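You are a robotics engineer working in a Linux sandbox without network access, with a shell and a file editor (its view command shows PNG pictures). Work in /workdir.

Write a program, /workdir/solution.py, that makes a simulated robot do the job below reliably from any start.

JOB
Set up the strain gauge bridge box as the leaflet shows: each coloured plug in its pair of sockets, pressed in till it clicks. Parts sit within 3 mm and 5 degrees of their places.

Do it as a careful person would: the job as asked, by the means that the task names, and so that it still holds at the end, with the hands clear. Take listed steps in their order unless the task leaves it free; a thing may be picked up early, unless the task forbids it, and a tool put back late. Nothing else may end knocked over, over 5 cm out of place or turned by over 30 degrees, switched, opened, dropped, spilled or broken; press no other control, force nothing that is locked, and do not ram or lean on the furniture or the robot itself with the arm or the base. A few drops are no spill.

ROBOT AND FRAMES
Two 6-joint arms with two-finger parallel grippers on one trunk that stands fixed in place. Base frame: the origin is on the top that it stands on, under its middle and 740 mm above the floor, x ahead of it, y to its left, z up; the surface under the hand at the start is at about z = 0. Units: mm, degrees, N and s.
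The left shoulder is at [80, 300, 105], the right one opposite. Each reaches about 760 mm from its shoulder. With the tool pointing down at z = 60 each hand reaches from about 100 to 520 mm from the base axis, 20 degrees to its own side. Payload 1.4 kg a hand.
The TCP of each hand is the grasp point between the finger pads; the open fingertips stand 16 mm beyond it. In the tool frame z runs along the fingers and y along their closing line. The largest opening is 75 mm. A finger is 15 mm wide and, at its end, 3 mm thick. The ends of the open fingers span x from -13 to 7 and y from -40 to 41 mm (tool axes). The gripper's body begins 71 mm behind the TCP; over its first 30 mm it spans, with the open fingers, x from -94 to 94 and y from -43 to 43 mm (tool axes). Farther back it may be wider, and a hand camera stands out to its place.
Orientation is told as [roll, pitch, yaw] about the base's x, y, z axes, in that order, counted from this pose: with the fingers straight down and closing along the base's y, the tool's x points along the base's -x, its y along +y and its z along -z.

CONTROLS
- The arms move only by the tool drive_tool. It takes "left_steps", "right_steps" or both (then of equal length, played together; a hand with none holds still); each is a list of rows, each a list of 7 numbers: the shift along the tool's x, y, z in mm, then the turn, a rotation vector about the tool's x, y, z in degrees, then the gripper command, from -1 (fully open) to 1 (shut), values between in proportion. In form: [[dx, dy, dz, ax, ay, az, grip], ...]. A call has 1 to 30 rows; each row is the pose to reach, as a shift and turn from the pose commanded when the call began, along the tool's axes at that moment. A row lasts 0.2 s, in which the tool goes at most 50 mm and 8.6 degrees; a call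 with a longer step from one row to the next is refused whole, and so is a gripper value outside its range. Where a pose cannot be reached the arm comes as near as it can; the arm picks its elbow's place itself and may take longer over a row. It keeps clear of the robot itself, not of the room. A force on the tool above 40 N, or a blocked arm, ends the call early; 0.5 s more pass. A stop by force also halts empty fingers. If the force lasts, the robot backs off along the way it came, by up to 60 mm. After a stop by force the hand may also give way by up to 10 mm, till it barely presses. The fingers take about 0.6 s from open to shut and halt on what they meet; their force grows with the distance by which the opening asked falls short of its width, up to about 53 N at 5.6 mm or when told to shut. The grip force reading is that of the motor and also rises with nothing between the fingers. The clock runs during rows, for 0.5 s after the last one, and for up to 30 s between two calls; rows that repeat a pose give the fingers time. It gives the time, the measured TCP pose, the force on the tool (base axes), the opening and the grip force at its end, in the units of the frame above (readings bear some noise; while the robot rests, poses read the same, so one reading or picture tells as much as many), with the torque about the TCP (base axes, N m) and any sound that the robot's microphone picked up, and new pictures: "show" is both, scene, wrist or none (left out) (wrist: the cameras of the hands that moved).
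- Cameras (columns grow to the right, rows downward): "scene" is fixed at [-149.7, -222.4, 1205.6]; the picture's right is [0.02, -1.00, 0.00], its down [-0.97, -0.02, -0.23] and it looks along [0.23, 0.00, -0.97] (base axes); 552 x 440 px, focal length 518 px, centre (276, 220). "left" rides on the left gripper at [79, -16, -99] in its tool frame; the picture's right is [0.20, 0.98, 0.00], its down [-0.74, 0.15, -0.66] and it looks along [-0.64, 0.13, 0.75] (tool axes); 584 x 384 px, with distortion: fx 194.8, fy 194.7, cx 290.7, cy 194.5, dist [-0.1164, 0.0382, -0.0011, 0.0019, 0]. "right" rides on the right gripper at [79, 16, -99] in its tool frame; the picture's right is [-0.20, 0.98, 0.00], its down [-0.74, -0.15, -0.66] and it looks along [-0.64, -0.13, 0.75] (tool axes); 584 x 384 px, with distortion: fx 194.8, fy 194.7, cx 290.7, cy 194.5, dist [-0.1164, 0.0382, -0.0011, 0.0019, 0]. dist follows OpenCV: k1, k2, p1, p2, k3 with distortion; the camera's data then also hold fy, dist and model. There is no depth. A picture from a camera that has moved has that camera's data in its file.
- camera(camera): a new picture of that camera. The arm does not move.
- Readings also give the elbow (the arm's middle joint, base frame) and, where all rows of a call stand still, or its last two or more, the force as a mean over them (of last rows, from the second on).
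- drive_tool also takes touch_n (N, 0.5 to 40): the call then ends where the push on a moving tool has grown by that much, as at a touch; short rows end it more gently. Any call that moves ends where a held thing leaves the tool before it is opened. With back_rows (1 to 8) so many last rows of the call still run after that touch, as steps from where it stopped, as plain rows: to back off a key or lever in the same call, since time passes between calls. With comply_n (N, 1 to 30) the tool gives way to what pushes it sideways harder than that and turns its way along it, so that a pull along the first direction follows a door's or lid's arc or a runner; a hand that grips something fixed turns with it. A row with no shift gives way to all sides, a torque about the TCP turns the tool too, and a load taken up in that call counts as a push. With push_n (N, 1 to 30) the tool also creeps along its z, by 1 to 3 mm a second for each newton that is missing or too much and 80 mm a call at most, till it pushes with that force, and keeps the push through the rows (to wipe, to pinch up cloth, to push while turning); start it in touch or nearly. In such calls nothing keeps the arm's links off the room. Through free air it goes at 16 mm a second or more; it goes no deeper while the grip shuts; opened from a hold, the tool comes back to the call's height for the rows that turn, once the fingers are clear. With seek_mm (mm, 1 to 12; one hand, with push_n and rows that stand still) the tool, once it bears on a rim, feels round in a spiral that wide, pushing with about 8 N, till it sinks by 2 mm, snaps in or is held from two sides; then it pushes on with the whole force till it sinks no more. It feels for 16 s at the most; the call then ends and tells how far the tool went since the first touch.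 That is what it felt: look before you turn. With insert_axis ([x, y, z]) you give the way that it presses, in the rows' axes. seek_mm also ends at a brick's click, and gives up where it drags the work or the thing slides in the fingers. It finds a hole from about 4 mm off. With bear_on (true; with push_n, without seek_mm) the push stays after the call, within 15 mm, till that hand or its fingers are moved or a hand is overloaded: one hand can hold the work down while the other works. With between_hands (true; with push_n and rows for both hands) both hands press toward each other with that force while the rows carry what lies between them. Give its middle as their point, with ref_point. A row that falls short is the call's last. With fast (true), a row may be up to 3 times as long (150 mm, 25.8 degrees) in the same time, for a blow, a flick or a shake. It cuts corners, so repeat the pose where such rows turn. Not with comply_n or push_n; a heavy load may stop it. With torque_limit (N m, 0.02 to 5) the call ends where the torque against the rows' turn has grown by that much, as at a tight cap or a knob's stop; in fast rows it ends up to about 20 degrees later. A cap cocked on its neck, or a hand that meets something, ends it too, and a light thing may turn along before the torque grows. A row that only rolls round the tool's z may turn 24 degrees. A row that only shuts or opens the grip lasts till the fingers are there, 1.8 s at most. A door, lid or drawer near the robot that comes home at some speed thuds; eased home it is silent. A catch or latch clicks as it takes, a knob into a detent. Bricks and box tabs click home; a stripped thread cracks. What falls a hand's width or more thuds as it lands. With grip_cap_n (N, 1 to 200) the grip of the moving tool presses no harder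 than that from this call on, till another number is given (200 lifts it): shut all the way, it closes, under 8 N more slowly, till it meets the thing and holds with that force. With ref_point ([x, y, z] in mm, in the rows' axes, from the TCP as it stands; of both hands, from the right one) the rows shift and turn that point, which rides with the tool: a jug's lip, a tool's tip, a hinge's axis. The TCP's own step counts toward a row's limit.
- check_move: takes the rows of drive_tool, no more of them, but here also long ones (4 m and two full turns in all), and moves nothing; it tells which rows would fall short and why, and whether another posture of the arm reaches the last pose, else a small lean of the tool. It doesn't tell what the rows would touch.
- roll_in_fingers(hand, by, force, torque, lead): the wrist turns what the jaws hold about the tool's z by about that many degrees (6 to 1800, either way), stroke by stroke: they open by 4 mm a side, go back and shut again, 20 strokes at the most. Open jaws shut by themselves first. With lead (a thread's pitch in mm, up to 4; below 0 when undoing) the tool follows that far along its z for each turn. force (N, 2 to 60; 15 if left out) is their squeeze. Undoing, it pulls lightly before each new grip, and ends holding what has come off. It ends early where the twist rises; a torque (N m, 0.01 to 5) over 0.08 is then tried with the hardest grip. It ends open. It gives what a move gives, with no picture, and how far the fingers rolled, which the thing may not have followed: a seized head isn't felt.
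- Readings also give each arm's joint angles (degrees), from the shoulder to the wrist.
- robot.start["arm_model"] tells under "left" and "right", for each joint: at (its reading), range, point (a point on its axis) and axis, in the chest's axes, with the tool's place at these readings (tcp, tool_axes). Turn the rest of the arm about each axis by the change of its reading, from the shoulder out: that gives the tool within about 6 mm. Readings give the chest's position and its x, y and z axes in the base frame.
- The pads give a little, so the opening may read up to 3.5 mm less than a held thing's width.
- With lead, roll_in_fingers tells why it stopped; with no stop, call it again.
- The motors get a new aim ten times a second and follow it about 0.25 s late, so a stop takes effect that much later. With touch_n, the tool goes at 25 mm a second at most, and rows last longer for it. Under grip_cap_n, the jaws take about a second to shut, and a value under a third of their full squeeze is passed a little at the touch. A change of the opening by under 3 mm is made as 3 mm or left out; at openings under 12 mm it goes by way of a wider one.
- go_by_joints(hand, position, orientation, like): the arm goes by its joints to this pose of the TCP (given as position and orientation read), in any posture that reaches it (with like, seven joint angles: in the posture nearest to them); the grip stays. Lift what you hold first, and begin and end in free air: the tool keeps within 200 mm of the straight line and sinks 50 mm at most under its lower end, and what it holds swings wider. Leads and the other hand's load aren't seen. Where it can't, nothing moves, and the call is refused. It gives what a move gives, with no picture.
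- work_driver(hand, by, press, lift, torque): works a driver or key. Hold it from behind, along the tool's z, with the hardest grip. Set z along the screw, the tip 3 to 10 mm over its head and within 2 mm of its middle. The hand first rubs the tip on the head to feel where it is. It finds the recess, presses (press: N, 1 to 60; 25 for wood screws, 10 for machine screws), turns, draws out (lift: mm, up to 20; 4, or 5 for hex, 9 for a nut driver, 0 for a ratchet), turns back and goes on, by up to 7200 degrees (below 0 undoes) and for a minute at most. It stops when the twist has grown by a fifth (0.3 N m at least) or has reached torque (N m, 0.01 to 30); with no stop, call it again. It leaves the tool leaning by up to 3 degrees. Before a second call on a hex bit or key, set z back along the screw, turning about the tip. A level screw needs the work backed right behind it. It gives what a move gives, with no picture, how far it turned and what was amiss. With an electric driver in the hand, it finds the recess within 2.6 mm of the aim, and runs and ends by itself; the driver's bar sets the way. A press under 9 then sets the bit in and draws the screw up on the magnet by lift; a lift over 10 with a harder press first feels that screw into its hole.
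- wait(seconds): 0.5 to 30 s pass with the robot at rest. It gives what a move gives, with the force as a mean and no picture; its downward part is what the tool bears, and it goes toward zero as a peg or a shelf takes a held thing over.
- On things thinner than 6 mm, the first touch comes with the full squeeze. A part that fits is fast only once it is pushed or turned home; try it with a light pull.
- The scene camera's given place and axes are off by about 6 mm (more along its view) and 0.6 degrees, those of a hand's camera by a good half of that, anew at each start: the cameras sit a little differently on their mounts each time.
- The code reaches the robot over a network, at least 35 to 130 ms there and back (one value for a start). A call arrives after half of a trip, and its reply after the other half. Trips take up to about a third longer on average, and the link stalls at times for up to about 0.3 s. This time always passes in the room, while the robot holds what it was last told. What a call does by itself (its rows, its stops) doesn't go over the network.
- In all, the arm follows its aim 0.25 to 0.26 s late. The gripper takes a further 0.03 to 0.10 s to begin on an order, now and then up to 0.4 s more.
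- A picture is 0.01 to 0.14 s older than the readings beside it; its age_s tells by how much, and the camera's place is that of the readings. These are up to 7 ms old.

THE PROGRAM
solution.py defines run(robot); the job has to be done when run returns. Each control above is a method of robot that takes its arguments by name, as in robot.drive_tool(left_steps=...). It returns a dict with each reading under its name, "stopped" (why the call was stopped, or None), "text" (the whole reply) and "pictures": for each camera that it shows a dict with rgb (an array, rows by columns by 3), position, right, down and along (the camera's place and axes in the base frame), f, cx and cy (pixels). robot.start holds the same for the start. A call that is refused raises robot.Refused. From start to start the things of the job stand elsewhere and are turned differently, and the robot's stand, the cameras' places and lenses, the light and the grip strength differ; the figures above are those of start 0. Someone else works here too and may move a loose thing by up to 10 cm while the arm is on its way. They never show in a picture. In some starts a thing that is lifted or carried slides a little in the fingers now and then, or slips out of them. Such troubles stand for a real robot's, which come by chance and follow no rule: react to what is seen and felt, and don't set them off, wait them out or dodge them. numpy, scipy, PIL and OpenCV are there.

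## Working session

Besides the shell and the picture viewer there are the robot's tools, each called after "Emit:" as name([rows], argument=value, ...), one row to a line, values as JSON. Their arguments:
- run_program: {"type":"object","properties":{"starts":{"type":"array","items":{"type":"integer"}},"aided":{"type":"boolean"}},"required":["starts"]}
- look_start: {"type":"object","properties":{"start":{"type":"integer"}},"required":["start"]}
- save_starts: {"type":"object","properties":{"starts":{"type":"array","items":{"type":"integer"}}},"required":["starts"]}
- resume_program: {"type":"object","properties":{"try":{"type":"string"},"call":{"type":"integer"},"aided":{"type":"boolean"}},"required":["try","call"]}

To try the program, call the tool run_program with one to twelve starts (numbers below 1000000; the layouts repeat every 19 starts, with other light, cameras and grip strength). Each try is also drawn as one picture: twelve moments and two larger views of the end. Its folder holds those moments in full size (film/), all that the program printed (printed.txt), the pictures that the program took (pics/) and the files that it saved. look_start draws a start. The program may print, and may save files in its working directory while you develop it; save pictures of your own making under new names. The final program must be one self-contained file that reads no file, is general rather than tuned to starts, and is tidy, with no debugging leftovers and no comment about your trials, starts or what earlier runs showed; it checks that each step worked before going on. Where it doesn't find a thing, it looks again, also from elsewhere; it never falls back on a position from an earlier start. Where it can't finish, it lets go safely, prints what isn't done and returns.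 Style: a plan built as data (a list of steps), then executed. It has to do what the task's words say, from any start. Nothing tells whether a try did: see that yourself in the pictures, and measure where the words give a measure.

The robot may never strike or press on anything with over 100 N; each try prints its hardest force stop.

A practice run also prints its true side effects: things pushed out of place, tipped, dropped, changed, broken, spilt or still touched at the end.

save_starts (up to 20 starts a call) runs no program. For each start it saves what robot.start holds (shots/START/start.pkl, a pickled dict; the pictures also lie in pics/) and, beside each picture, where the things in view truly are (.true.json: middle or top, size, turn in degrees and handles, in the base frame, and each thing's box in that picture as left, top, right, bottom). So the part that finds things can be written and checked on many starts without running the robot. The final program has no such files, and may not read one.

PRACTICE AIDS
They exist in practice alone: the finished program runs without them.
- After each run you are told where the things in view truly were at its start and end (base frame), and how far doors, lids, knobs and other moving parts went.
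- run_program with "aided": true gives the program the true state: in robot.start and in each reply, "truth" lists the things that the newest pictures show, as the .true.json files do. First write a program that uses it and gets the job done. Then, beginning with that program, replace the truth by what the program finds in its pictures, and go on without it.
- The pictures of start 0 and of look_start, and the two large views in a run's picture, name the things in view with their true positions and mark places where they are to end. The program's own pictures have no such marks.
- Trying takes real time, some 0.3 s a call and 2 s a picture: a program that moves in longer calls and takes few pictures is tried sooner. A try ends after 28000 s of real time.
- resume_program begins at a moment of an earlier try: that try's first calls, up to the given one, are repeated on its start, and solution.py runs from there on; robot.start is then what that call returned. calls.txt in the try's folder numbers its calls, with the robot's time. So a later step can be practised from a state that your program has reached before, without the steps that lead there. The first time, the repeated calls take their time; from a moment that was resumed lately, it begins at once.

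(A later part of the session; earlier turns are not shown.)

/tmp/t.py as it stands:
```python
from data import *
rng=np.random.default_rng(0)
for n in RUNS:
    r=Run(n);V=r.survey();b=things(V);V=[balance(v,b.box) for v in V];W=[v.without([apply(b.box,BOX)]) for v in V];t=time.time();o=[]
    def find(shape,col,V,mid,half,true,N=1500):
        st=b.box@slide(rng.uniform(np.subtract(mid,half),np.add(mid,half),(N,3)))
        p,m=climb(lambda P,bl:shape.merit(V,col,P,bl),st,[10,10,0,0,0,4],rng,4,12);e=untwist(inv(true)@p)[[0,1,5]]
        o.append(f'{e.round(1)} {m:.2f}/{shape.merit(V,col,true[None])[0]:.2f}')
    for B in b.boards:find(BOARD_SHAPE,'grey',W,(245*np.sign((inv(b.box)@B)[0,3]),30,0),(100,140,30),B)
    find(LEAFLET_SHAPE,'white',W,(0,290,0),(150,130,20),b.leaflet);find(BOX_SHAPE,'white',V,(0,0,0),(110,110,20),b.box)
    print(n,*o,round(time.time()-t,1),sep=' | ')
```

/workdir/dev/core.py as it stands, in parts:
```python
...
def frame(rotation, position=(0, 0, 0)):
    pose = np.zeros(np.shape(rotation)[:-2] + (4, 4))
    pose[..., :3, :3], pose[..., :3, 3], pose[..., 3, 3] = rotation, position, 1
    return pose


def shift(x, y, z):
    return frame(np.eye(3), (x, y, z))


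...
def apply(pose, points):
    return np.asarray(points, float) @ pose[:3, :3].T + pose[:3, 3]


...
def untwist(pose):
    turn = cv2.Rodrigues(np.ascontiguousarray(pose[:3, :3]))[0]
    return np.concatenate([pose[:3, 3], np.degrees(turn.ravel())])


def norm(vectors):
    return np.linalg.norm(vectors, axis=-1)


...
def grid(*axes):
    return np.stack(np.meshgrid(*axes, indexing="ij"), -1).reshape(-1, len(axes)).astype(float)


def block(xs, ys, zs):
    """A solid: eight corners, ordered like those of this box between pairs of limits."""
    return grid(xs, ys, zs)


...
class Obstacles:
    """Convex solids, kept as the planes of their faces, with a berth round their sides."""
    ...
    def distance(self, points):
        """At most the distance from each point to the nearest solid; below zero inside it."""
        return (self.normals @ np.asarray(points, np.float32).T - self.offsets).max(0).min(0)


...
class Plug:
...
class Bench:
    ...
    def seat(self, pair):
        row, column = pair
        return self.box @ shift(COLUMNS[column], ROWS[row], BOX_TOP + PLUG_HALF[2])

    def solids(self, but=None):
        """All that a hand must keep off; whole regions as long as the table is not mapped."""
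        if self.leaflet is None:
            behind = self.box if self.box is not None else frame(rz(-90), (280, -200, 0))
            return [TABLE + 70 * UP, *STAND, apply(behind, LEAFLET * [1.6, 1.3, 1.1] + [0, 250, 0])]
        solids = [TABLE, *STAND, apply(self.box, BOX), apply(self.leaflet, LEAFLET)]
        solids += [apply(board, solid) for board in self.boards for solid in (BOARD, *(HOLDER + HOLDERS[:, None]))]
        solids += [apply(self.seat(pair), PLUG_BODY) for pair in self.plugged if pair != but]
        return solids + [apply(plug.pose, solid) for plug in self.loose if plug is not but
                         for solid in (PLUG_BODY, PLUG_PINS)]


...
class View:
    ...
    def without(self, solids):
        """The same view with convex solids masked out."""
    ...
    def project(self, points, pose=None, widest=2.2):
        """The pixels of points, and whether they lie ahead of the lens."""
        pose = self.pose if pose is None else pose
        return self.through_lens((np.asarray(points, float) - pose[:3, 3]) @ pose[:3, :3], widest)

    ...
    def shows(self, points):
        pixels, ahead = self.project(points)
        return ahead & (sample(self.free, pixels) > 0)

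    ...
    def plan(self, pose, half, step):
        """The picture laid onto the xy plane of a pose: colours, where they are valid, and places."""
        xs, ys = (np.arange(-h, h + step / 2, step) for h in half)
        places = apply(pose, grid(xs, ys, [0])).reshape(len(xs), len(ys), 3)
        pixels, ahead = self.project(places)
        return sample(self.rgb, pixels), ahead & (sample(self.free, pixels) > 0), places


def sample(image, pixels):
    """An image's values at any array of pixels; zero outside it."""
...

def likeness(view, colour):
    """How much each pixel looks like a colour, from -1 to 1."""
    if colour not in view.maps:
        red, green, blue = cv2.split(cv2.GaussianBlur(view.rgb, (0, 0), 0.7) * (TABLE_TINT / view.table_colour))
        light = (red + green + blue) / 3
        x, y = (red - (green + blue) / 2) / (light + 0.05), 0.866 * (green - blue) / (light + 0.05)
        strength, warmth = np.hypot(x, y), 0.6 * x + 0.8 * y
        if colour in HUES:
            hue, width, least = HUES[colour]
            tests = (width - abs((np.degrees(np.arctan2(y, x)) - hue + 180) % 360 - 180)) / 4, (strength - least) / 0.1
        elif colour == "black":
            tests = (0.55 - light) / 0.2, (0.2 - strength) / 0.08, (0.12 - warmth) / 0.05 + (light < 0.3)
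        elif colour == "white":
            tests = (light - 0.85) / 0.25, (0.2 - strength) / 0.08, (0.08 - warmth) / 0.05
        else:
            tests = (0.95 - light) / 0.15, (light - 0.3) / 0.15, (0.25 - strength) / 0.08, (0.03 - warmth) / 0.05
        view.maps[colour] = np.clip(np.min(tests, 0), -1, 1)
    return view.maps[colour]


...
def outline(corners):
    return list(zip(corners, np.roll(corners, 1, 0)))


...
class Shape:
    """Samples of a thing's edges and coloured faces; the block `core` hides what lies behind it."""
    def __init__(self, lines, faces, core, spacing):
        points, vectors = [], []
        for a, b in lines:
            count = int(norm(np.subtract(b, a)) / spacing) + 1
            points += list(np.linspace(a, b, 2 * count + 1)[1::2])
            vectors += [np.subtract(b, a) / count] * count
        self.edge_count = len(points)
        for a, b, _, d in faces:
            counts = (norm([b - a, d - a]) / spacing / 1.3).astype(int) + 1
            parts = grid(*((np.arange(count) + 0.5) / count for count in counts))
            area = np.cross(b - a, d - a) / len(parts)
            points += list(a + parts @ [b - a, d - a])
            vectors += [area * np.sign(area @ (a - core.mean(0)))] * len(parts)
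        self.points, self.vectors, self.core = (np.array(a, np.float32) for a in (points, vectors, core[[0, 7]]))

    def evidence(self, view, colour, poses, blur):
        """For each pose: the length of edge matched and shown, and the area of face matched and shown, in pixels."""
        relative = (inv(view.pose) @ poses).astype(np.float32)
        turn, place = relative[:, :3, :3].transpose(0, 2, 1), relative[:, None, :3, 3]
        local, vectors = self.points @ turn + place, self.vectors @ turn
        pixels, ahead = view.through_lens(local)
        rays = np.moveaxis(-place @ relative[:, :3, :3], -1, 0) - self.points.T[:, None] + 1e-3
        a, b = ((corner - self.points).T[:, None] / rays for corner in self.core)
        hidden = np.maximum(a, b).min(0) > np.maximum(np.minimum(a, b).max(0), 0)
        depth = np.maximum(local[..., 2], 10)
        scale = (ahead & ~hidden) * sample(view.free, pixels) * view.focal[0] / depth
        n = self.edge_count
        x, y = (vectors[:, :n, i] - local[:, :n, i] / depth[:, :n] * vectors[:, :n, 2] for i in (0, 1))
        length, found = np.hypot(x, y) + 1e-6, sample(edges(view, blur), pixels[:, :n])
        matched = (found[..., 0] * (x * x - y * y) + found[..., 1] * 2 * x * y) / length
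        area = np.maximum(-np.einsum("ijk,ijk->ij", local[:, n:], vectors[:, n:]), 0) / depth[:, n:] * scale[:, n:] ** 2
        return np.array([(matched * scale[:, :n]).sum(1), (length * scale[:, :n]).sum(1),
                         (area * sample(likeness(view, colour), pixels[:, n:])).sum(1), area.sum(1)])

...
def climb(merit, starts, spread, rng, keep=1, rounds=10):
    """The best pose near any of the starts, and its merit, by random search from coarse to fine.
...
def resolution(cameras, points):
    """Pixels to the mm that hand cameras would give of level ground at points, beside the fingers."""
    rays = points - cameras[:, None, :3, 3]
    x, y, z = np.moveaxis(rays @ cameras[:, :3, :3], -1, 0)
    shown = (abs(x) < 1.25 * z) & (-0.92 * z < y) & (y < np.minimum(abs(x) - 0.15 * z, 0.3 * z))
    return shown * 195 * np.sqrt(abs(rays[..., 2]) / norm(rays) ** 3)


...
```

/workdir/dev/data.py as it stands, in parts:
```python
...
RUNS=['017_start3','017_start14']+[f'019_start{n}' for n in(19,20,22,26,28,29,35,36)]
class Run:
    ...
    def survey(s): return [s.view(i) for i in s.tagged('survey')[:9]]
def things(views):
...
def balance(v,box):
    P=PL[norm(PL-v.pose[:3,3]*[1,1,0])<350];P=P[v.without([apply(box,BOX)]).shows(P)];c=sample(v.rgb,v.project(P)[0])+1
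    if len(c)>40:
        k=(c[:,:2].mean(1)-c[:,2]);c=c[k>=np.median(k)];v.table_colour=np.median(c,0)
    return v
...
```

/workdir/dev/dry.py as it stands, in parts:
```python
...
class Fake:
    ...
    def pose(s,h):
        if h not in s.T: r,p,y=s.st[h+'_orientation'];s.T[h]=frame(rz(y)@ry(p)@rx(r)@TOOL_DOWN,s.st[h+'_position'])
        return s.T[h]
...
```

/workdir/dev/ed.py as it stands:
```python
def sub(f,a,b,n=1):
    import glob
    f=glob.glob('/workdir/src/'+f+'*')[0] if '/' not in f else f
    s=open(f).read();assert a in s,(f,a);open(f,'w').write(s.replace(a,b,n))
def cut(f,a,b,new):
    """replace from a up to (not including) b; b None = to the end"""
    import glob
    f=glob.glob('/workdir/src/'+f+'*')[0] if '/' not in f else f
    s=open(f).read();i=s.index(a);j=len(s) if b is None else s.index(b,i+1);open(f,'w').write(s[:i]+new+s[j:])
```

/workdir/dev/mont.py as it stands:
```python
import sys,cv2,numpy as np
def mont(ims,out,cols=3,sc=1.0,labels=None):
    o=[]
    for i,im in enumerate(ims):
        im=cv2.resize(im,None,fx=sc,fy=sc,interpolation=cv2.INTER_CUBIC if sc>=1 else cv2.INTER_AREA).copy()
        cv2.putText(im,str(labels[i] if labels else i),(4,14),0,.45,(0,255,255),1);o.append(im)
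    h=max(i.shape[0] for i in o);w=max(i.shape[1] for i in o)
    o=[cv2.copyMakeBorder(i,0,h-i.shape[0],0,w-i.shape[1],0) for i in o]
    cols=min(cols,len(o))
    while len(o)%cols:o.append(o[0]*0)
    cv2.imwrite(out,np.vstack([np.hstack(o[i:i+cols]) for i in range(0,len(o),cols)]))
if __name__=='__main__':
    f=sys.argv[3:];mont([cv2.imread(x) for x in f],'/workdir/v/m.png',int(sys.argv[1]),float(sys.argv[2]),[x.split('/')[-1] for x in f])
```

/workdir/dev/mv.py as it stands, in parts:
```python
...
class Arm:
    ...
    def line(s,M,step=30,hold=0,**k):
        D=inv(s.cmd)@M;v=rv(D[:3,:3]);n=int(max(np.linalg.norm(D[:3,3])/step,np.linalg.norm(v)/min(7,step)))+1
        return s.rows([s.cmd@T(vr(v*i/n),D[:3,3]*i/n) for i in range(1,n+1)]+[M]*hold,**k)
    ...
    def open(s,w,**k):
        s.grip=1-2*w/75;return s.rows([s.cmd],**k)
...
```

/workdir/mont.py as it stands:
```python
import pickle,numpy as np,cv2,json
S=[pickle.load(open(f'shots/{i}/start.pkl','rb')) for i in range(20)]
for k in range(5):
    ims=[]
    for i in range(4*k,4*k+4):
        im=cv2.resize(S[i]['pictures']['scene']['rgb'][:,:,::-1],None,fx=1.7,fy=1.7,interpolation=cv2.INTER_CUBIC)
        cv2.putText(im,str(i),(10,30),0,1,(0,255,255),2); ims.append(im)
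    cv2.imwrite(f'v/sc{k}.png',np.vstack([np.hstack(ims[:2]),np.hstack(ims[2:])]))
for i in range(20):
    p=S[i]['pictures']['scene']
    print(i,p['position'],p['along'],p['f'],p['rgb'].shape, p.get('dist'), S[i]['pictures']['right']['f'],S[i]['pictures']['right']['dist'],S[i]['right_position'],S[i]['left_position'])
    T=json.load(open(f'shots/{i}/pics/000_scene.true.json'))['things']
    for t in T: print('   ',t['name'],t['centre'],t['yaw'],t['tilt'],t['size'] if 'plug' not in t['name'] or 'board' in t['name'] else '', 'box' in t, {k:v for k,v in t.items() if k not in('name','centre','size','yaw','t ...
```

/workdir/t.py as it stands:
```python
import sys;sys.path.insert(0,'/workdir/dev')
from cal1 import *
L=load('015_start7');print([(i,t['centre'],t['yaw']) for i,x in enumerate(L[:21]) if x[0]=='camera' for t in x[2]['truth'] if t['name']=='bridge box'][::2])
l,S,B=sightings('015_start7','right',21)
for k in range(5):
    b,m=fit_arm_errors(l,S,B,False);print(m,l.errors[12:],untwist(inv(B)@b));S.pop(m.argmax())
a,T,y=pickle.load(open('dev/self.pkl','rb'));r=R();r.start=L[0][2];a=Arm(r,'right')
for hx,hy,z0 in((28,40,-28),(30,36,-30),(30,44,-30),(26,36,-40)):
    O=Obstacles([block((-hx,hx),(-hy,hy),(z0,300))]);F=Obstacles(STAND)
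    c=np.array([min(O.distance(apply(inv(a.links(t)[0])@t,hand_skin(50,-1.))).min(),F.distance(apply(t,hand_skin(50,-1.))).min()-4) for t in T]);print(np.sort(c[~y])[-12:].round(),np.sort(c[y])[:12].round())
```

View /workdir/v/m.png

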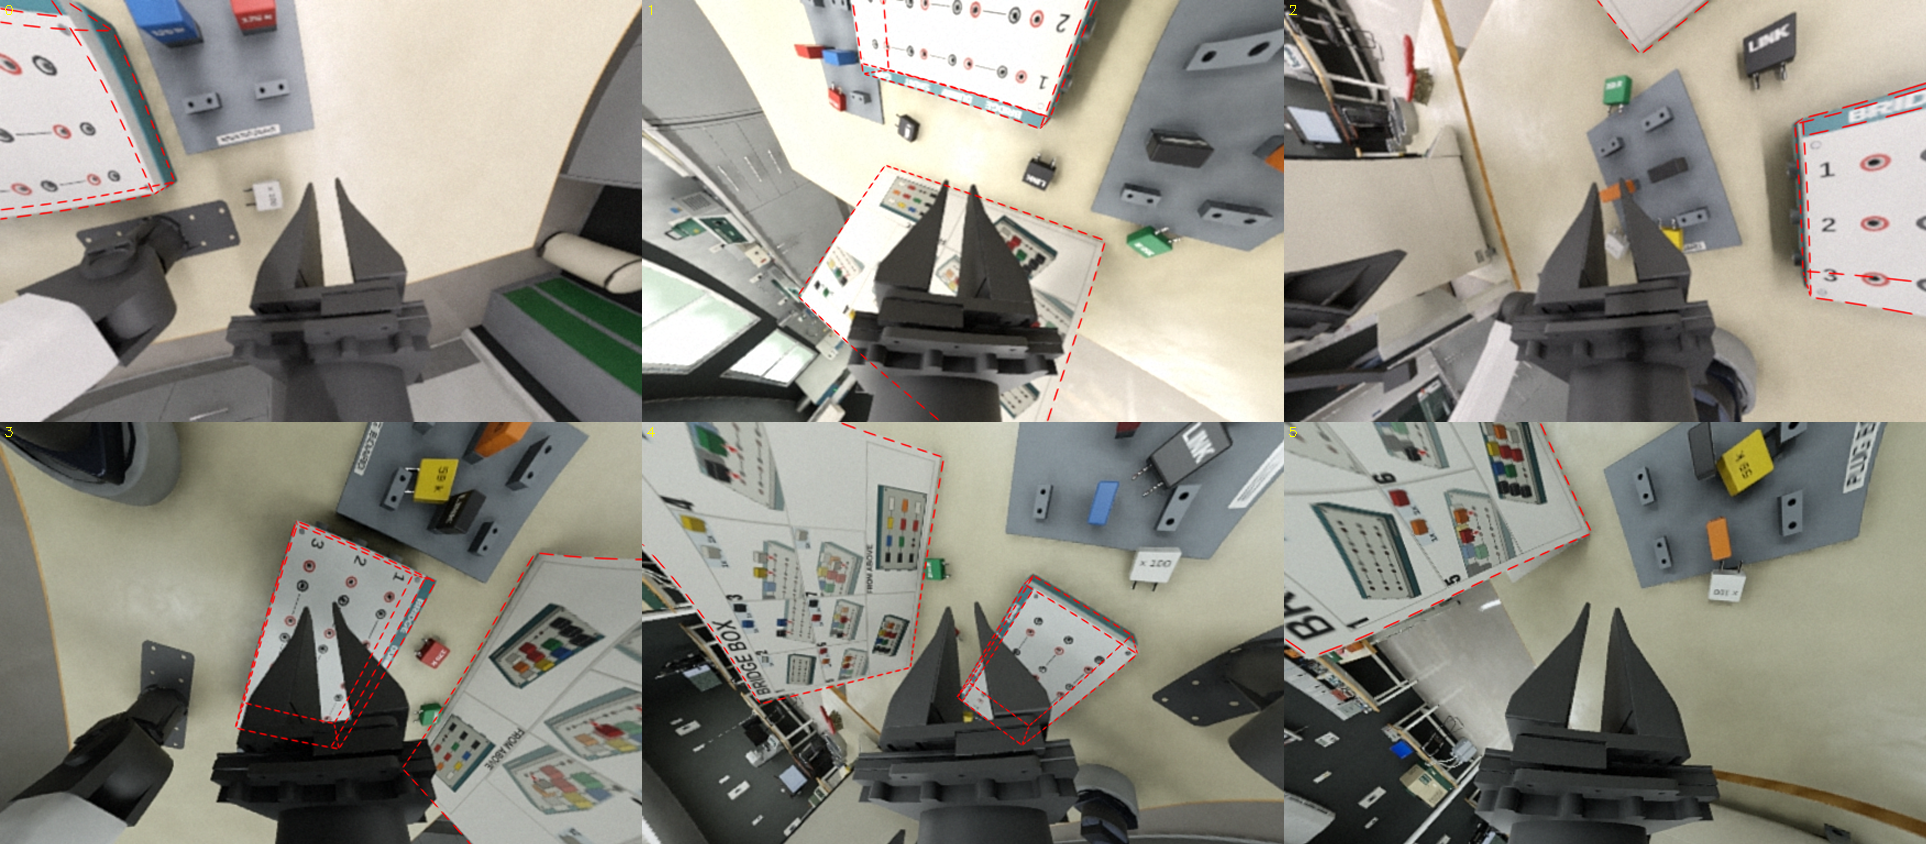

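```bash
cd /workdir && cat > /tmp/t2.py <<'E'
from data import *
acc=0;cnt=0;VV=[]
for n in RUNS:
    r=Run(n);V=r.survey();b=things(V);VV.append((V,b))
    for v in V:
        c,ok,P=v.plan(b.box@shift(0,0,48),(150,95),.4);w=ok*resolution(v.pose[None],b.box[None,:3,3]+48*UP).clip(.1,1)[0,0];acc=acc+c*w[...,None];cnt=cnt+w
im=(acc/cnt[...,None]).transpose(1,0,2)[::-1,:,::-1].astype(np.uint8).copy()
for x in range(-150,151,10):cv2.line(im,(int((x+150)/.4),230),(int((x+150)/.4),238+6*(x%50==0)),(0,0,255))
cv2.imwrite('v/m.png',im)
def scan(name,f,rng,key='box',core=block((-110,110),(-65,65),(1,47))):
    s=[np.mean([(lambda e:e[0]/(e[1]+20))(sum(Shape([f(t)],[],core,10).evidence(v,'white',getattr(b,key)[None],.6) for v in V)) for V,b in VV]) for t in rng];o=np.argsort(s)[::-1][:4];print(name,[(int(rng[i]),round(float(s[i]),2)) for i in o])
for z in(48,0):
  for sg in(-1,1):scan(f'x{z}',lambda t:((sg*t,-60,z),(sg*t,60,z)),range(118,142));scan(f'y{z}',lambda t:((-100,sg*t,z),(100,sg*t,z)),range(66,82))
E
./py /tmp/t2.py
```

```text
x48 [(126, 0.6), (127, 0.57), (125, 0.41), (128, 0.36)]
y48 [(73, 0.6), (74, 0.51), (72, 0.49), (75, 0.36)]
x48 [(126, 0.48), (127, 0.46), (128, 0.32), (125, 0.3)]
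y48 [(73, 0.51), (74, 0.49), (72, 0.45), (75, 0.37)]
x0 [(135, 0.31), (134, 0.29), (125, 0.29), (126, 0.28)]
y0 [(72, 0.39), (67, 0.38), (68, 0.37), (71, 0.37)]
x0 [(127, 0.48), (126, 0.46), (125, 0.42), (128, 0.35)]
y0 [(73, 0.28), (72, 0.28), (80, 0.26), (81, 0.25)]
```

View /workdir/v/m.png

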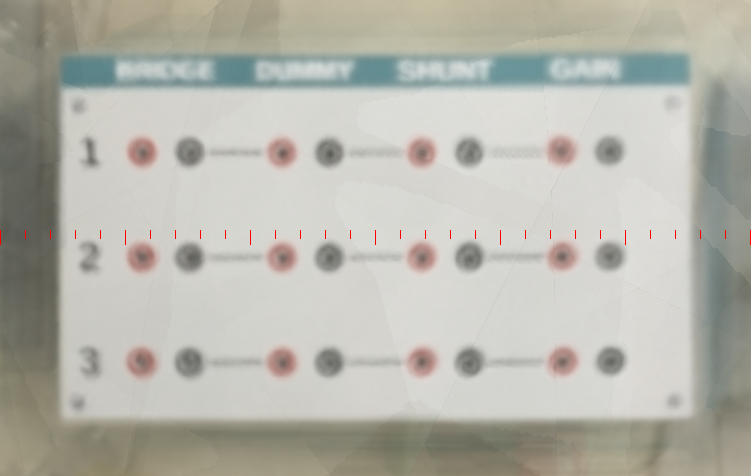

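```bash
cd /workdir && python3 - <<'E'
import sys,re;sys.path.insert(0,'dev')
from ed import *
sub('f_','''def likeness(view, colour):
    """How much each pixel looks like a colour, from -1 to 1."""
    if colour not in view.maps:''','''def likeness(view, colour, blur):
    """How much each pixel looks like a colour, from -1 to 1."""
    if (colour, blur) not in view.maps:''')
sub('f_','''        view.maps[colour] = np.clip(np.min(tests, 0), -1, 1)
    return view.maps[colour]''','''        view.maps[colour, blur] = cv2.GaussianBlur(np.clip(np.min(tests, 0), -1, 1), (0, 0), blur)
    return view.maps[colour, blur]''')
sub('f_',"        self.edge_count = len(points)\n","        self.edge_count, self.grain = len(points), spacing ** 2 / 50\n")
sub('f_',"likeness(view, colour), pixels","likeness(view, colour, self.grain), pixels")
cut('f_',"PANEL = ","LEAFLET_SHAPE",'''PANEL = block((-126.3, 126.3), (-73.2, 73.2), (0, BOX_TOP))
WHITE_PANEL = np.minimum(PANEL, [127, 60.5, BOX_TOP])
BOX_SHAPE = Shape(outline(PANEL[FACES[5]]) + [WHITE_PANEL[[3, 7]]], WHITE_PANEL[FACES[5:]], 0.99 * PANEL, 14)
''')
sub('b_',"ROWS = ","CONNECTORS = block((-137, -126), (-55, 55), (14, 36))\nROWS = ")
cut('b_',"    def solids(",None,'''    def furniture(self):
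        """What plugs can rest on."""
        return [TABLE, apply(self.box, BOX), apply(self.box, CONNECTORS), apply(self.leaflet, LEAFLET),
                *(apply(board, solid) for board in self.boards for solid in (BOARD, *(HOLDER + HOLDERS[:, None])))]

    def plug_solids(self, but=None):
        return ([apply(self.seat(pair), PLUG_BODY) for pair in self.plugged if pair != but]
                + [apply(plug.pose, solid) for plug in self.loose if plug is not but for solid in (PLUG_BODY, PLUG_PINS)])

    def solids(self, but=None):
        """All that a hand must keep off; whole regions as long as the table is not mapped."""
        if self.leaflet is None:
            behind = self.box if self.box is not None else frame(rz(-90), (280, -200, 0))
            return [TABLE + 70 * UP, *STAND, apply(behind, LEAFLET * [1.6, 1.3, 1.1] + [0, 250, 0])]
        return self.furniture() + STAND + self.plug_solids(but)


''')
open('src/g_plugs.py','w').write('''# ---------------------------------------------------------------- finding plugs

def best_views(views, place, count=4):
    """The views that show most of the ground round a place."""
    around = place + grid((-20, 0, 20), (-20, 0, 20), [0])
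    worth = np.array([view.shows(around).mean() / norm(view.pose[:3, 3] - place) for view in views])
    return [views[i] for i in np.argsort(-worth)[:count] if worth[i] > 1 / 600]


def colour_spots(views, colour, pose, half):
    """Places in the xy plane of a pose where the views agree on a colour, the clearest first."""
    xs, ys = (np.arange(-h, h, 4.0) for h in half)
    places = apply(pose, grid(xs, ys, [0])).reshape(len(xs), len(ys), 3)
    votes, weights = 0, 0.15
    for view in views:
        rays = view.pose[:3, 3] - places
        weight = view.shows(places) * np.minimum(view.focal[0] ** 2 * rays[..., 2] / norm(rays) ** 3, 1)
        votes += weight * np.maximum(sample(likeness(view, colour, PLUG_SHAPE.grain), view.project(places)[0]), 0)
        weights += weight
    vote = cv2.GaussianBlur(votes / weights, (0, 0), 2.2)
    peaks = (vote > 0.13) & (vote == cv2.dilate(vote, np.ones((9, 9))))
    return list(places[peaks][np.argsort(-vote[peaks])[:8]])


def resting_merit(views, colour, bench, place):
    """A plug's agreement with the views, less a charge for hovering or for sinking into its support."""
    near = Obstacles([solid for solid in bench.furniture() if Obstacles([solid]).distance([place])[0] < 60] + [TABLE])
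    level = BOX_TOP * (abs(apply(inv(bench.box), place)[:2]) < BOX[7, :2]).all()

    def merit(poses, blur):
        points = PLUG_SKIN @ poses[:, :3, :3].transpose(0, 2, 1) + poses[:, None, :3, 3]
        sunk = np.maximum(-near.distance(points.reshape(-1, 3)).reshape(len(poses), -1).min(1), 0)
        return PLUG_SHAPE.merit(views, colour, poses, blur) - 0.012 * (poses[:, 2, 3] - level - 8) - 0.03 * sunk
    return merit


def fit_lying_plug(views, colour, bench, place, rng):
    """The best pose of a plug that lies in any way near a place, and its merit."""
    merit = resting_merit(best_views(views, place), colour, bench, place)
    ways = rng.choice([rx(90)] * 4 + [rx(70), rx(110), ry(90), rx(180)], 900)
    starts = frame(rz(rng.uniform(0, 360, len(ways))) @ ways, rng.normal(place - 4 * UP, (6, 6, 3), (len(ways), 3)))
    pose, worth = climb(merit, starts, [3, 3, 3, 6, 6, 6], rng, keep=2, rounds=7)
    if worth < 0.3:
        return pose, worth
    return climb(merit, pose @ frame(ry(np.arange(0, 360, 90))), [1.5, 1.5, 1.5, 5, 4, 5], rng, keep=4)


def fit_standing_plug(views, colour, holder, rng):
    """The best pose of a plug that stands in a holder, and its merit."""
    merit = functools.partial(PLUG_SHAPE.merit, best_views(views, holder[:3, 3]), colour)
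    return climb(merit, holder[None], [1.5, 1.5, 1, 0, 0, 1], rng, rounds=7)


def find_plugs(views, colour, bench, rng):
    """Whatever looks like a loose plug of a colour, with its merit."""
    seated = [apply(bench.seat(pair), 1.1 * PLUG_BODY) for pair in bench.plugged]
    over_box = [view.without([apply(bench.leaflet, LEAFLET), *seated]) for view in views]
    beside_box = [view.without([apply(bench.box, BOX), apply(bench.box, CONNECTORS)]) for view in over_box]
    holders = [board @ shift(x, y, HOLDER[7, 2] + PLUG_HALF[2]) for board in bench.boards for x, y, _ in HOLDERS]
    found = [fit_standing_plug(beside_box, colour, holder, rng) for holder in holders
             if PLUG_SHAPE.merit(beside_box, colour, holder[None], 2.0)[0] > 0.3]
    for shown, plane, half in ((beside_box, shift(350, 0, 15), (420, 850)),
                               (over_box, bench.box @ shift(0, 0, BOX_TOP + 15), BOX[7, :2])):
        found += [fit_lying_plug(shown, colour, bench, place, rng) for place in colour_spots(shown, colour, plane, half)
                  if best_views(shown, place)]
    return [(worth, Plug(colour, pose)) for pose, worth in found]


''')
E
cat >> dev/data.py <<'E'
def perr(p,t):
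    e=min((untwist(inv(t)@p@h) for h in(np.eye(4),HALF_TURN)),key=lambda e:norm(e[3:]));return norm(e[:3]),norm(e[3:])
E
cat > /tmp/t3.py <<'E'
from data import *
rng=np.random.default_rng(0)
for n in RUNS[int(sys.argv[1])::2]:
    r=Run(n);V=r.survey();b=things(V);V=[balance(v,b.box) for v in V];t=time.time();o=[];fp=[];T=b.loose
    for c in 'black white red yellow green blue orange'.split():
        F=sorted(find_plugs(V,c,b,rng),key=lambda f:-f[0])
        for p in T:
            if p.colour!=c:continue
            f=next((f for f in F if perr(f[1].pose,p.pose)[0]<28),None)
            o.append(f'{c[:3]}:'+('MISS' if f is None else '%.2f/%.0f/%.0f'%(f[0],*perr(f[1].pose,p.pose))))
        fp+=[f'{c[:3]}{f[0]:.2f}{f[1].pose[:3,3].round().astype(int)}' for f in F if f[0]>.45 and all(perr(f[1].pose,p.pose)[0]>28 or p.colour!=c for p in T)]
    print(n[4:],round(time.time()-t),*o,'FP',*fp)
E
./py /tmp/t.py | cut -d'|' -f5 | tr '\n' ' '; ./py /tmp/t3.py 0 > /tmp/o0 2>&1 & sleep 1; ./py /tmp/t3.py 1 > /tmp/o1 2>&1; wait; echo; cat /tmp/o0 /tmp/o1
```

```text
 [-0.1  0.4  0.2] 0.97/0.85   [0.2 0.4 0.2] 0.94/0.91   [ 1.8 -0.   0.5] 0.96/0.89   [-0.1 -0.5  0.7] 1.11/1.06   [-0.4  0.4 -0.3] 1.19/1.11   [-0.4 -0.7 -0.7] 1.10/1.00   [ 0.1 -0.8  0.3] 0.98/0.89   [ 0.1  0.3 -0.2] 0.95/0.93   [0.3 0.5 0.5] 0.93/0.87   [-0.2  0.1  0.5] 0.96/0.91  
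start3 11 bla:0.85/1/1 bla:MISS bla:0.41/1/1 whi:0.74/0/1 whi:0.09/9/91 red:0.75/2/2 red:0.87/2/0 yel:0.99/1/1 gre:0.76/0/0 blu:0.86/1/0 ora:1.06/2/1 FP bla0.61[763 -20   8] whi0.58[ 322 -147   59] whi0.52[ 258 -327   56] whi0.51[ 258 -197   56] whi0.51[ 369 -590   10] whi0.50[738 239  22] whi0.47[ 282 -591    9] whi0.46[ -30 -281    8]
start19 14 bla:0.86/2/1 bla:MISS bla:0.64/1/0 whi:0.66/1/2 whi:0.61/7/142 red:0.61/3/1 red:0.83/2/3 yel:0.96/1/0 gre:0.74/1/0 blu:0.88/3/1 ora:1.00/4/2 FP whi0.61[685 207   8] whi0.52[ 175 -294   56] whi0.51[ 185 -242   56] whi0.51[  -6 -269    8] whi0.48[ 294 -413   56] whi0.47[ 217 -394   56] whi0.46[634 290   9] whi0.45[ 194 -302   56]
start22 13 bla:0.68/2/1 bla:0.77/2/4 bla:MISS whi:0.72/2/1 whi:0.56/9/92 red:0.88/1/1 red:1.04/1/1 yel:1.01/2/1 gre:0.78/3/3 blu:1.07/4/1 ora:0.99/2/0 FP bla0.83[730  -2  10] bla0.67[731  31  11] whi0.60[ 329 -369   57] whi0.58[ 252 -372   56] whi0.55[ 329 -300   58] whi0.55[ 252 -194   56] whi0.54[553 230   8] whi0.52[ 299 -259   56] whi0.52[ 260 -258   56] whi0.51[ 293 -194   56] whi0.49[ 151 -578    9] whi0.46[ 272 -589   11] whi0.45[ 232 -588    8] blu0.77[ 331 -464   10] ora0.49[183 461  19]
start28 11 bla:0.67/1/2 bla:MISS bla:0.48/2/1 whi:0.59/1/0 whi:0.61/1/0 red:0.71/2/4 red:0.96/3/2 yel:0.78/1/1 gre:0.71/1/1 blu:1.03/2/1 ora:0.99/2/1 FP bla0.74[737 138  19] bla0.74[737 138  19] bla0.68[742 101   8] bla0.55[ 762 -502   10] bla0.48[ 745 -392    8] whi0.63[ 330 -192   58] whi0.54[300 -64  56] whi0.53[ 263 -157   56] whi0.50[674 449   8] whi0.48[621 477   8] whi0.47[268 -62  56] ora0.59[160 560  19] ora0.56[146 561  19]
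start35 12 bla:0.83/1/0 bla:0.51/2/12 bla:0.45/1/1 whi:0.85/1/2 whi:0.64/2/2 red:0.76/2/2 red:0.89/1/2 yel:0.92/1/3 gre:0.72/1/2 blu:0.98/1/1 ora:1.09/1/0 FP bla0.68[ 270 -820   19] bla0.65[ 170 -822   18] bla0.52[ 732 -334   17] whi0.71[300 -24  58] whi0.56[267  12  56] whi0.51[ 209 -148   65] whi0.47[225   6  56]
start14 11 bla:0.82/1/0 bla:MISS bla:MISS whi:0.61/6/151 whi:0.44/1/3 red:0.53/5/94 red:0.91/2/1 yel:0.78/1/0 gre:0.85/1/0 blu:0.83/7/1 ora:1.09/1/1 FP bla0.46[774  39  14] whi0.77[675 339  15] whi0.63[312 -99  56] whi0.57[ 271 -111   56] whi0.55[ 299 -268   56] whi0.54[ 182 -170    9] whi0.53[ 311 -269   57]
start20 16 bla:0.88/2/0 bla:0.63/2/176 bla:MISS whi:0.64/1/2 whi:0.58/3/4 red:0.66/2/4 red:0.91/3/0 yel:0.81/2/2 gre:0.59/2/2 blu:0.87/1/3 ora:1.07/5/0 FP bla0.53[550 269  11] whi0.55[ 340 -154   56] whi0.54[420 -10   8] whi0.54[ 333 -137   56] whi0.53[ 407 -247   57] whi0.53[ 315 -191   57] whi0.53[ 375 -201   56] whi0.52[ 375 -272   56] whi0.51[ 395 -295   56] whi0.51[ 343 -229   56] red0.65[ 621 -367   19] ora0.75[209  43  11]
start26 14 bla:0.78/1/0 bla:0.46/2/5 bla:0.45/10/167 whi:0.64/1/1 whi:MISS red:0.83/1/1 red:1.08/1/1 yel:0.98/1/177 gre:0.59/1/0 blu:0.96/2/1 ora:1.16/4/1 FP bla0.62[334 -31  25] whi0.59[ 242 -300   56] whi0.56[ 305 -129   57] whi0.56[ 265 -297   56] whi0.54[ 310 -301   56] whi0.52[ 263 -245   56] whi0.51[ 263 -175   56] whi0.51[ 303 -178   56] whi0.50[ 306 -235   57] whi0.48[ 551 -557    8]
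start29 12 bla:0.78/1/1 bla:0.33/1/2 bla:0.71/2/178 whi:0.76/4/9 whi:0.82/2/2 red:0.73/1/180 red:0.91/2/1 yel:0.87/13/133 gre:0.64/1/173 blu:1.03/3/1 ora:1.08/4/0 FP whi0.56[ 216 -250   58] whi0.52[ 263 -238   56] whi0.51[214 -81  57] whi0.51[561 399   8] whi0.50[260 -61  56] whi0.47[596 376   8] whi0.47[215 -27  57] ora0.60[562 557  17] ora0.52[413 556  18]
start36 13 bla:0.86/1/0 bla:0.36/2/1 bla:0.56/1/0 whi:0.72/1/5 whi:0.57/1/4 red:0.50/4/90 red:0.99/2/2 yel:0.75/1/0 gre:0.68/1/5 blu:1.08/2/0 ora:1.07/1/0 FP bla0.64[ 706 -598    8] bla0.56[ 703 -504    9] whi0.58[629 231   9] whi0.58[ 171 -204   57] whi0.56[ 215 -226   56] whi0.53[ 218 -170   56] whi0.52[ 173 -165   57] whi0.52[ 222 -119   56] whi0.51[-18 183   8] whi0.49[ 180 -119   56]
```

```bash
cd /workdir && wc -l src/*.py dev/*.py && cat build.sh py dev/ed.py
```

```text
   127 src/a_geometry.py
    66 src/b_things.py
   256 src/c_arm.py
    77 src/d_view.py
   135 src/e_sockets.py
   125 src/f_shapes.py
    68 src/g_plugs.py
   128 src/h_space.py
    46 src/i_mover.py
   109 src/j_watcher.py
   279 src/k_worker.py
    34 dev/aid.py
    77 dev/box.py
    32 dev/cal0.py
    11 dev/cal1.py
    17 dev/cam.py
  1416 dev/core.py
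    40 dev/data.py
    42 dev/dry.py
     9 dev/ed.py
    56 dev/kin.py
    31 dev/lay.py
    16 dev/log.py
    13 dev/mont.py
    32 dev/mv.py
    79 dev/t1.py
    16 dev/why.py
  3337 total
#!/bin/sh
cd /workdir; cat src/*.py > dev/core.py
#!/bin/sh
cd /workdir; ./build.sh; rm -f v/m.png; OMP_NUM_THREADS=1 PYTHONPATH=/workdir/dev:$PYTHONPATH exec python3 "$@"
def sub(f,a,b,n=1):
    import glob
    f=glob.glob('/workdir/src/'+f+'*')[0] if '/' not in f else f
    s=open(f).read();assert a in s,(f,a);open(f,'w').write(s.replace(a,b,n))
def cut(f,a,b,new):
    """replace from a up to (not including) b; b None = to the end"""
    import glob
    f=glob.glob('/workdir/src/'+f+'*')[0] if '/' not in f else f
    s=open(f).read();i=s.index(a);j=len(s) if b is None else s.index(b,i+1);open(f,'w').write(s[:i]+new+s[j:])
```

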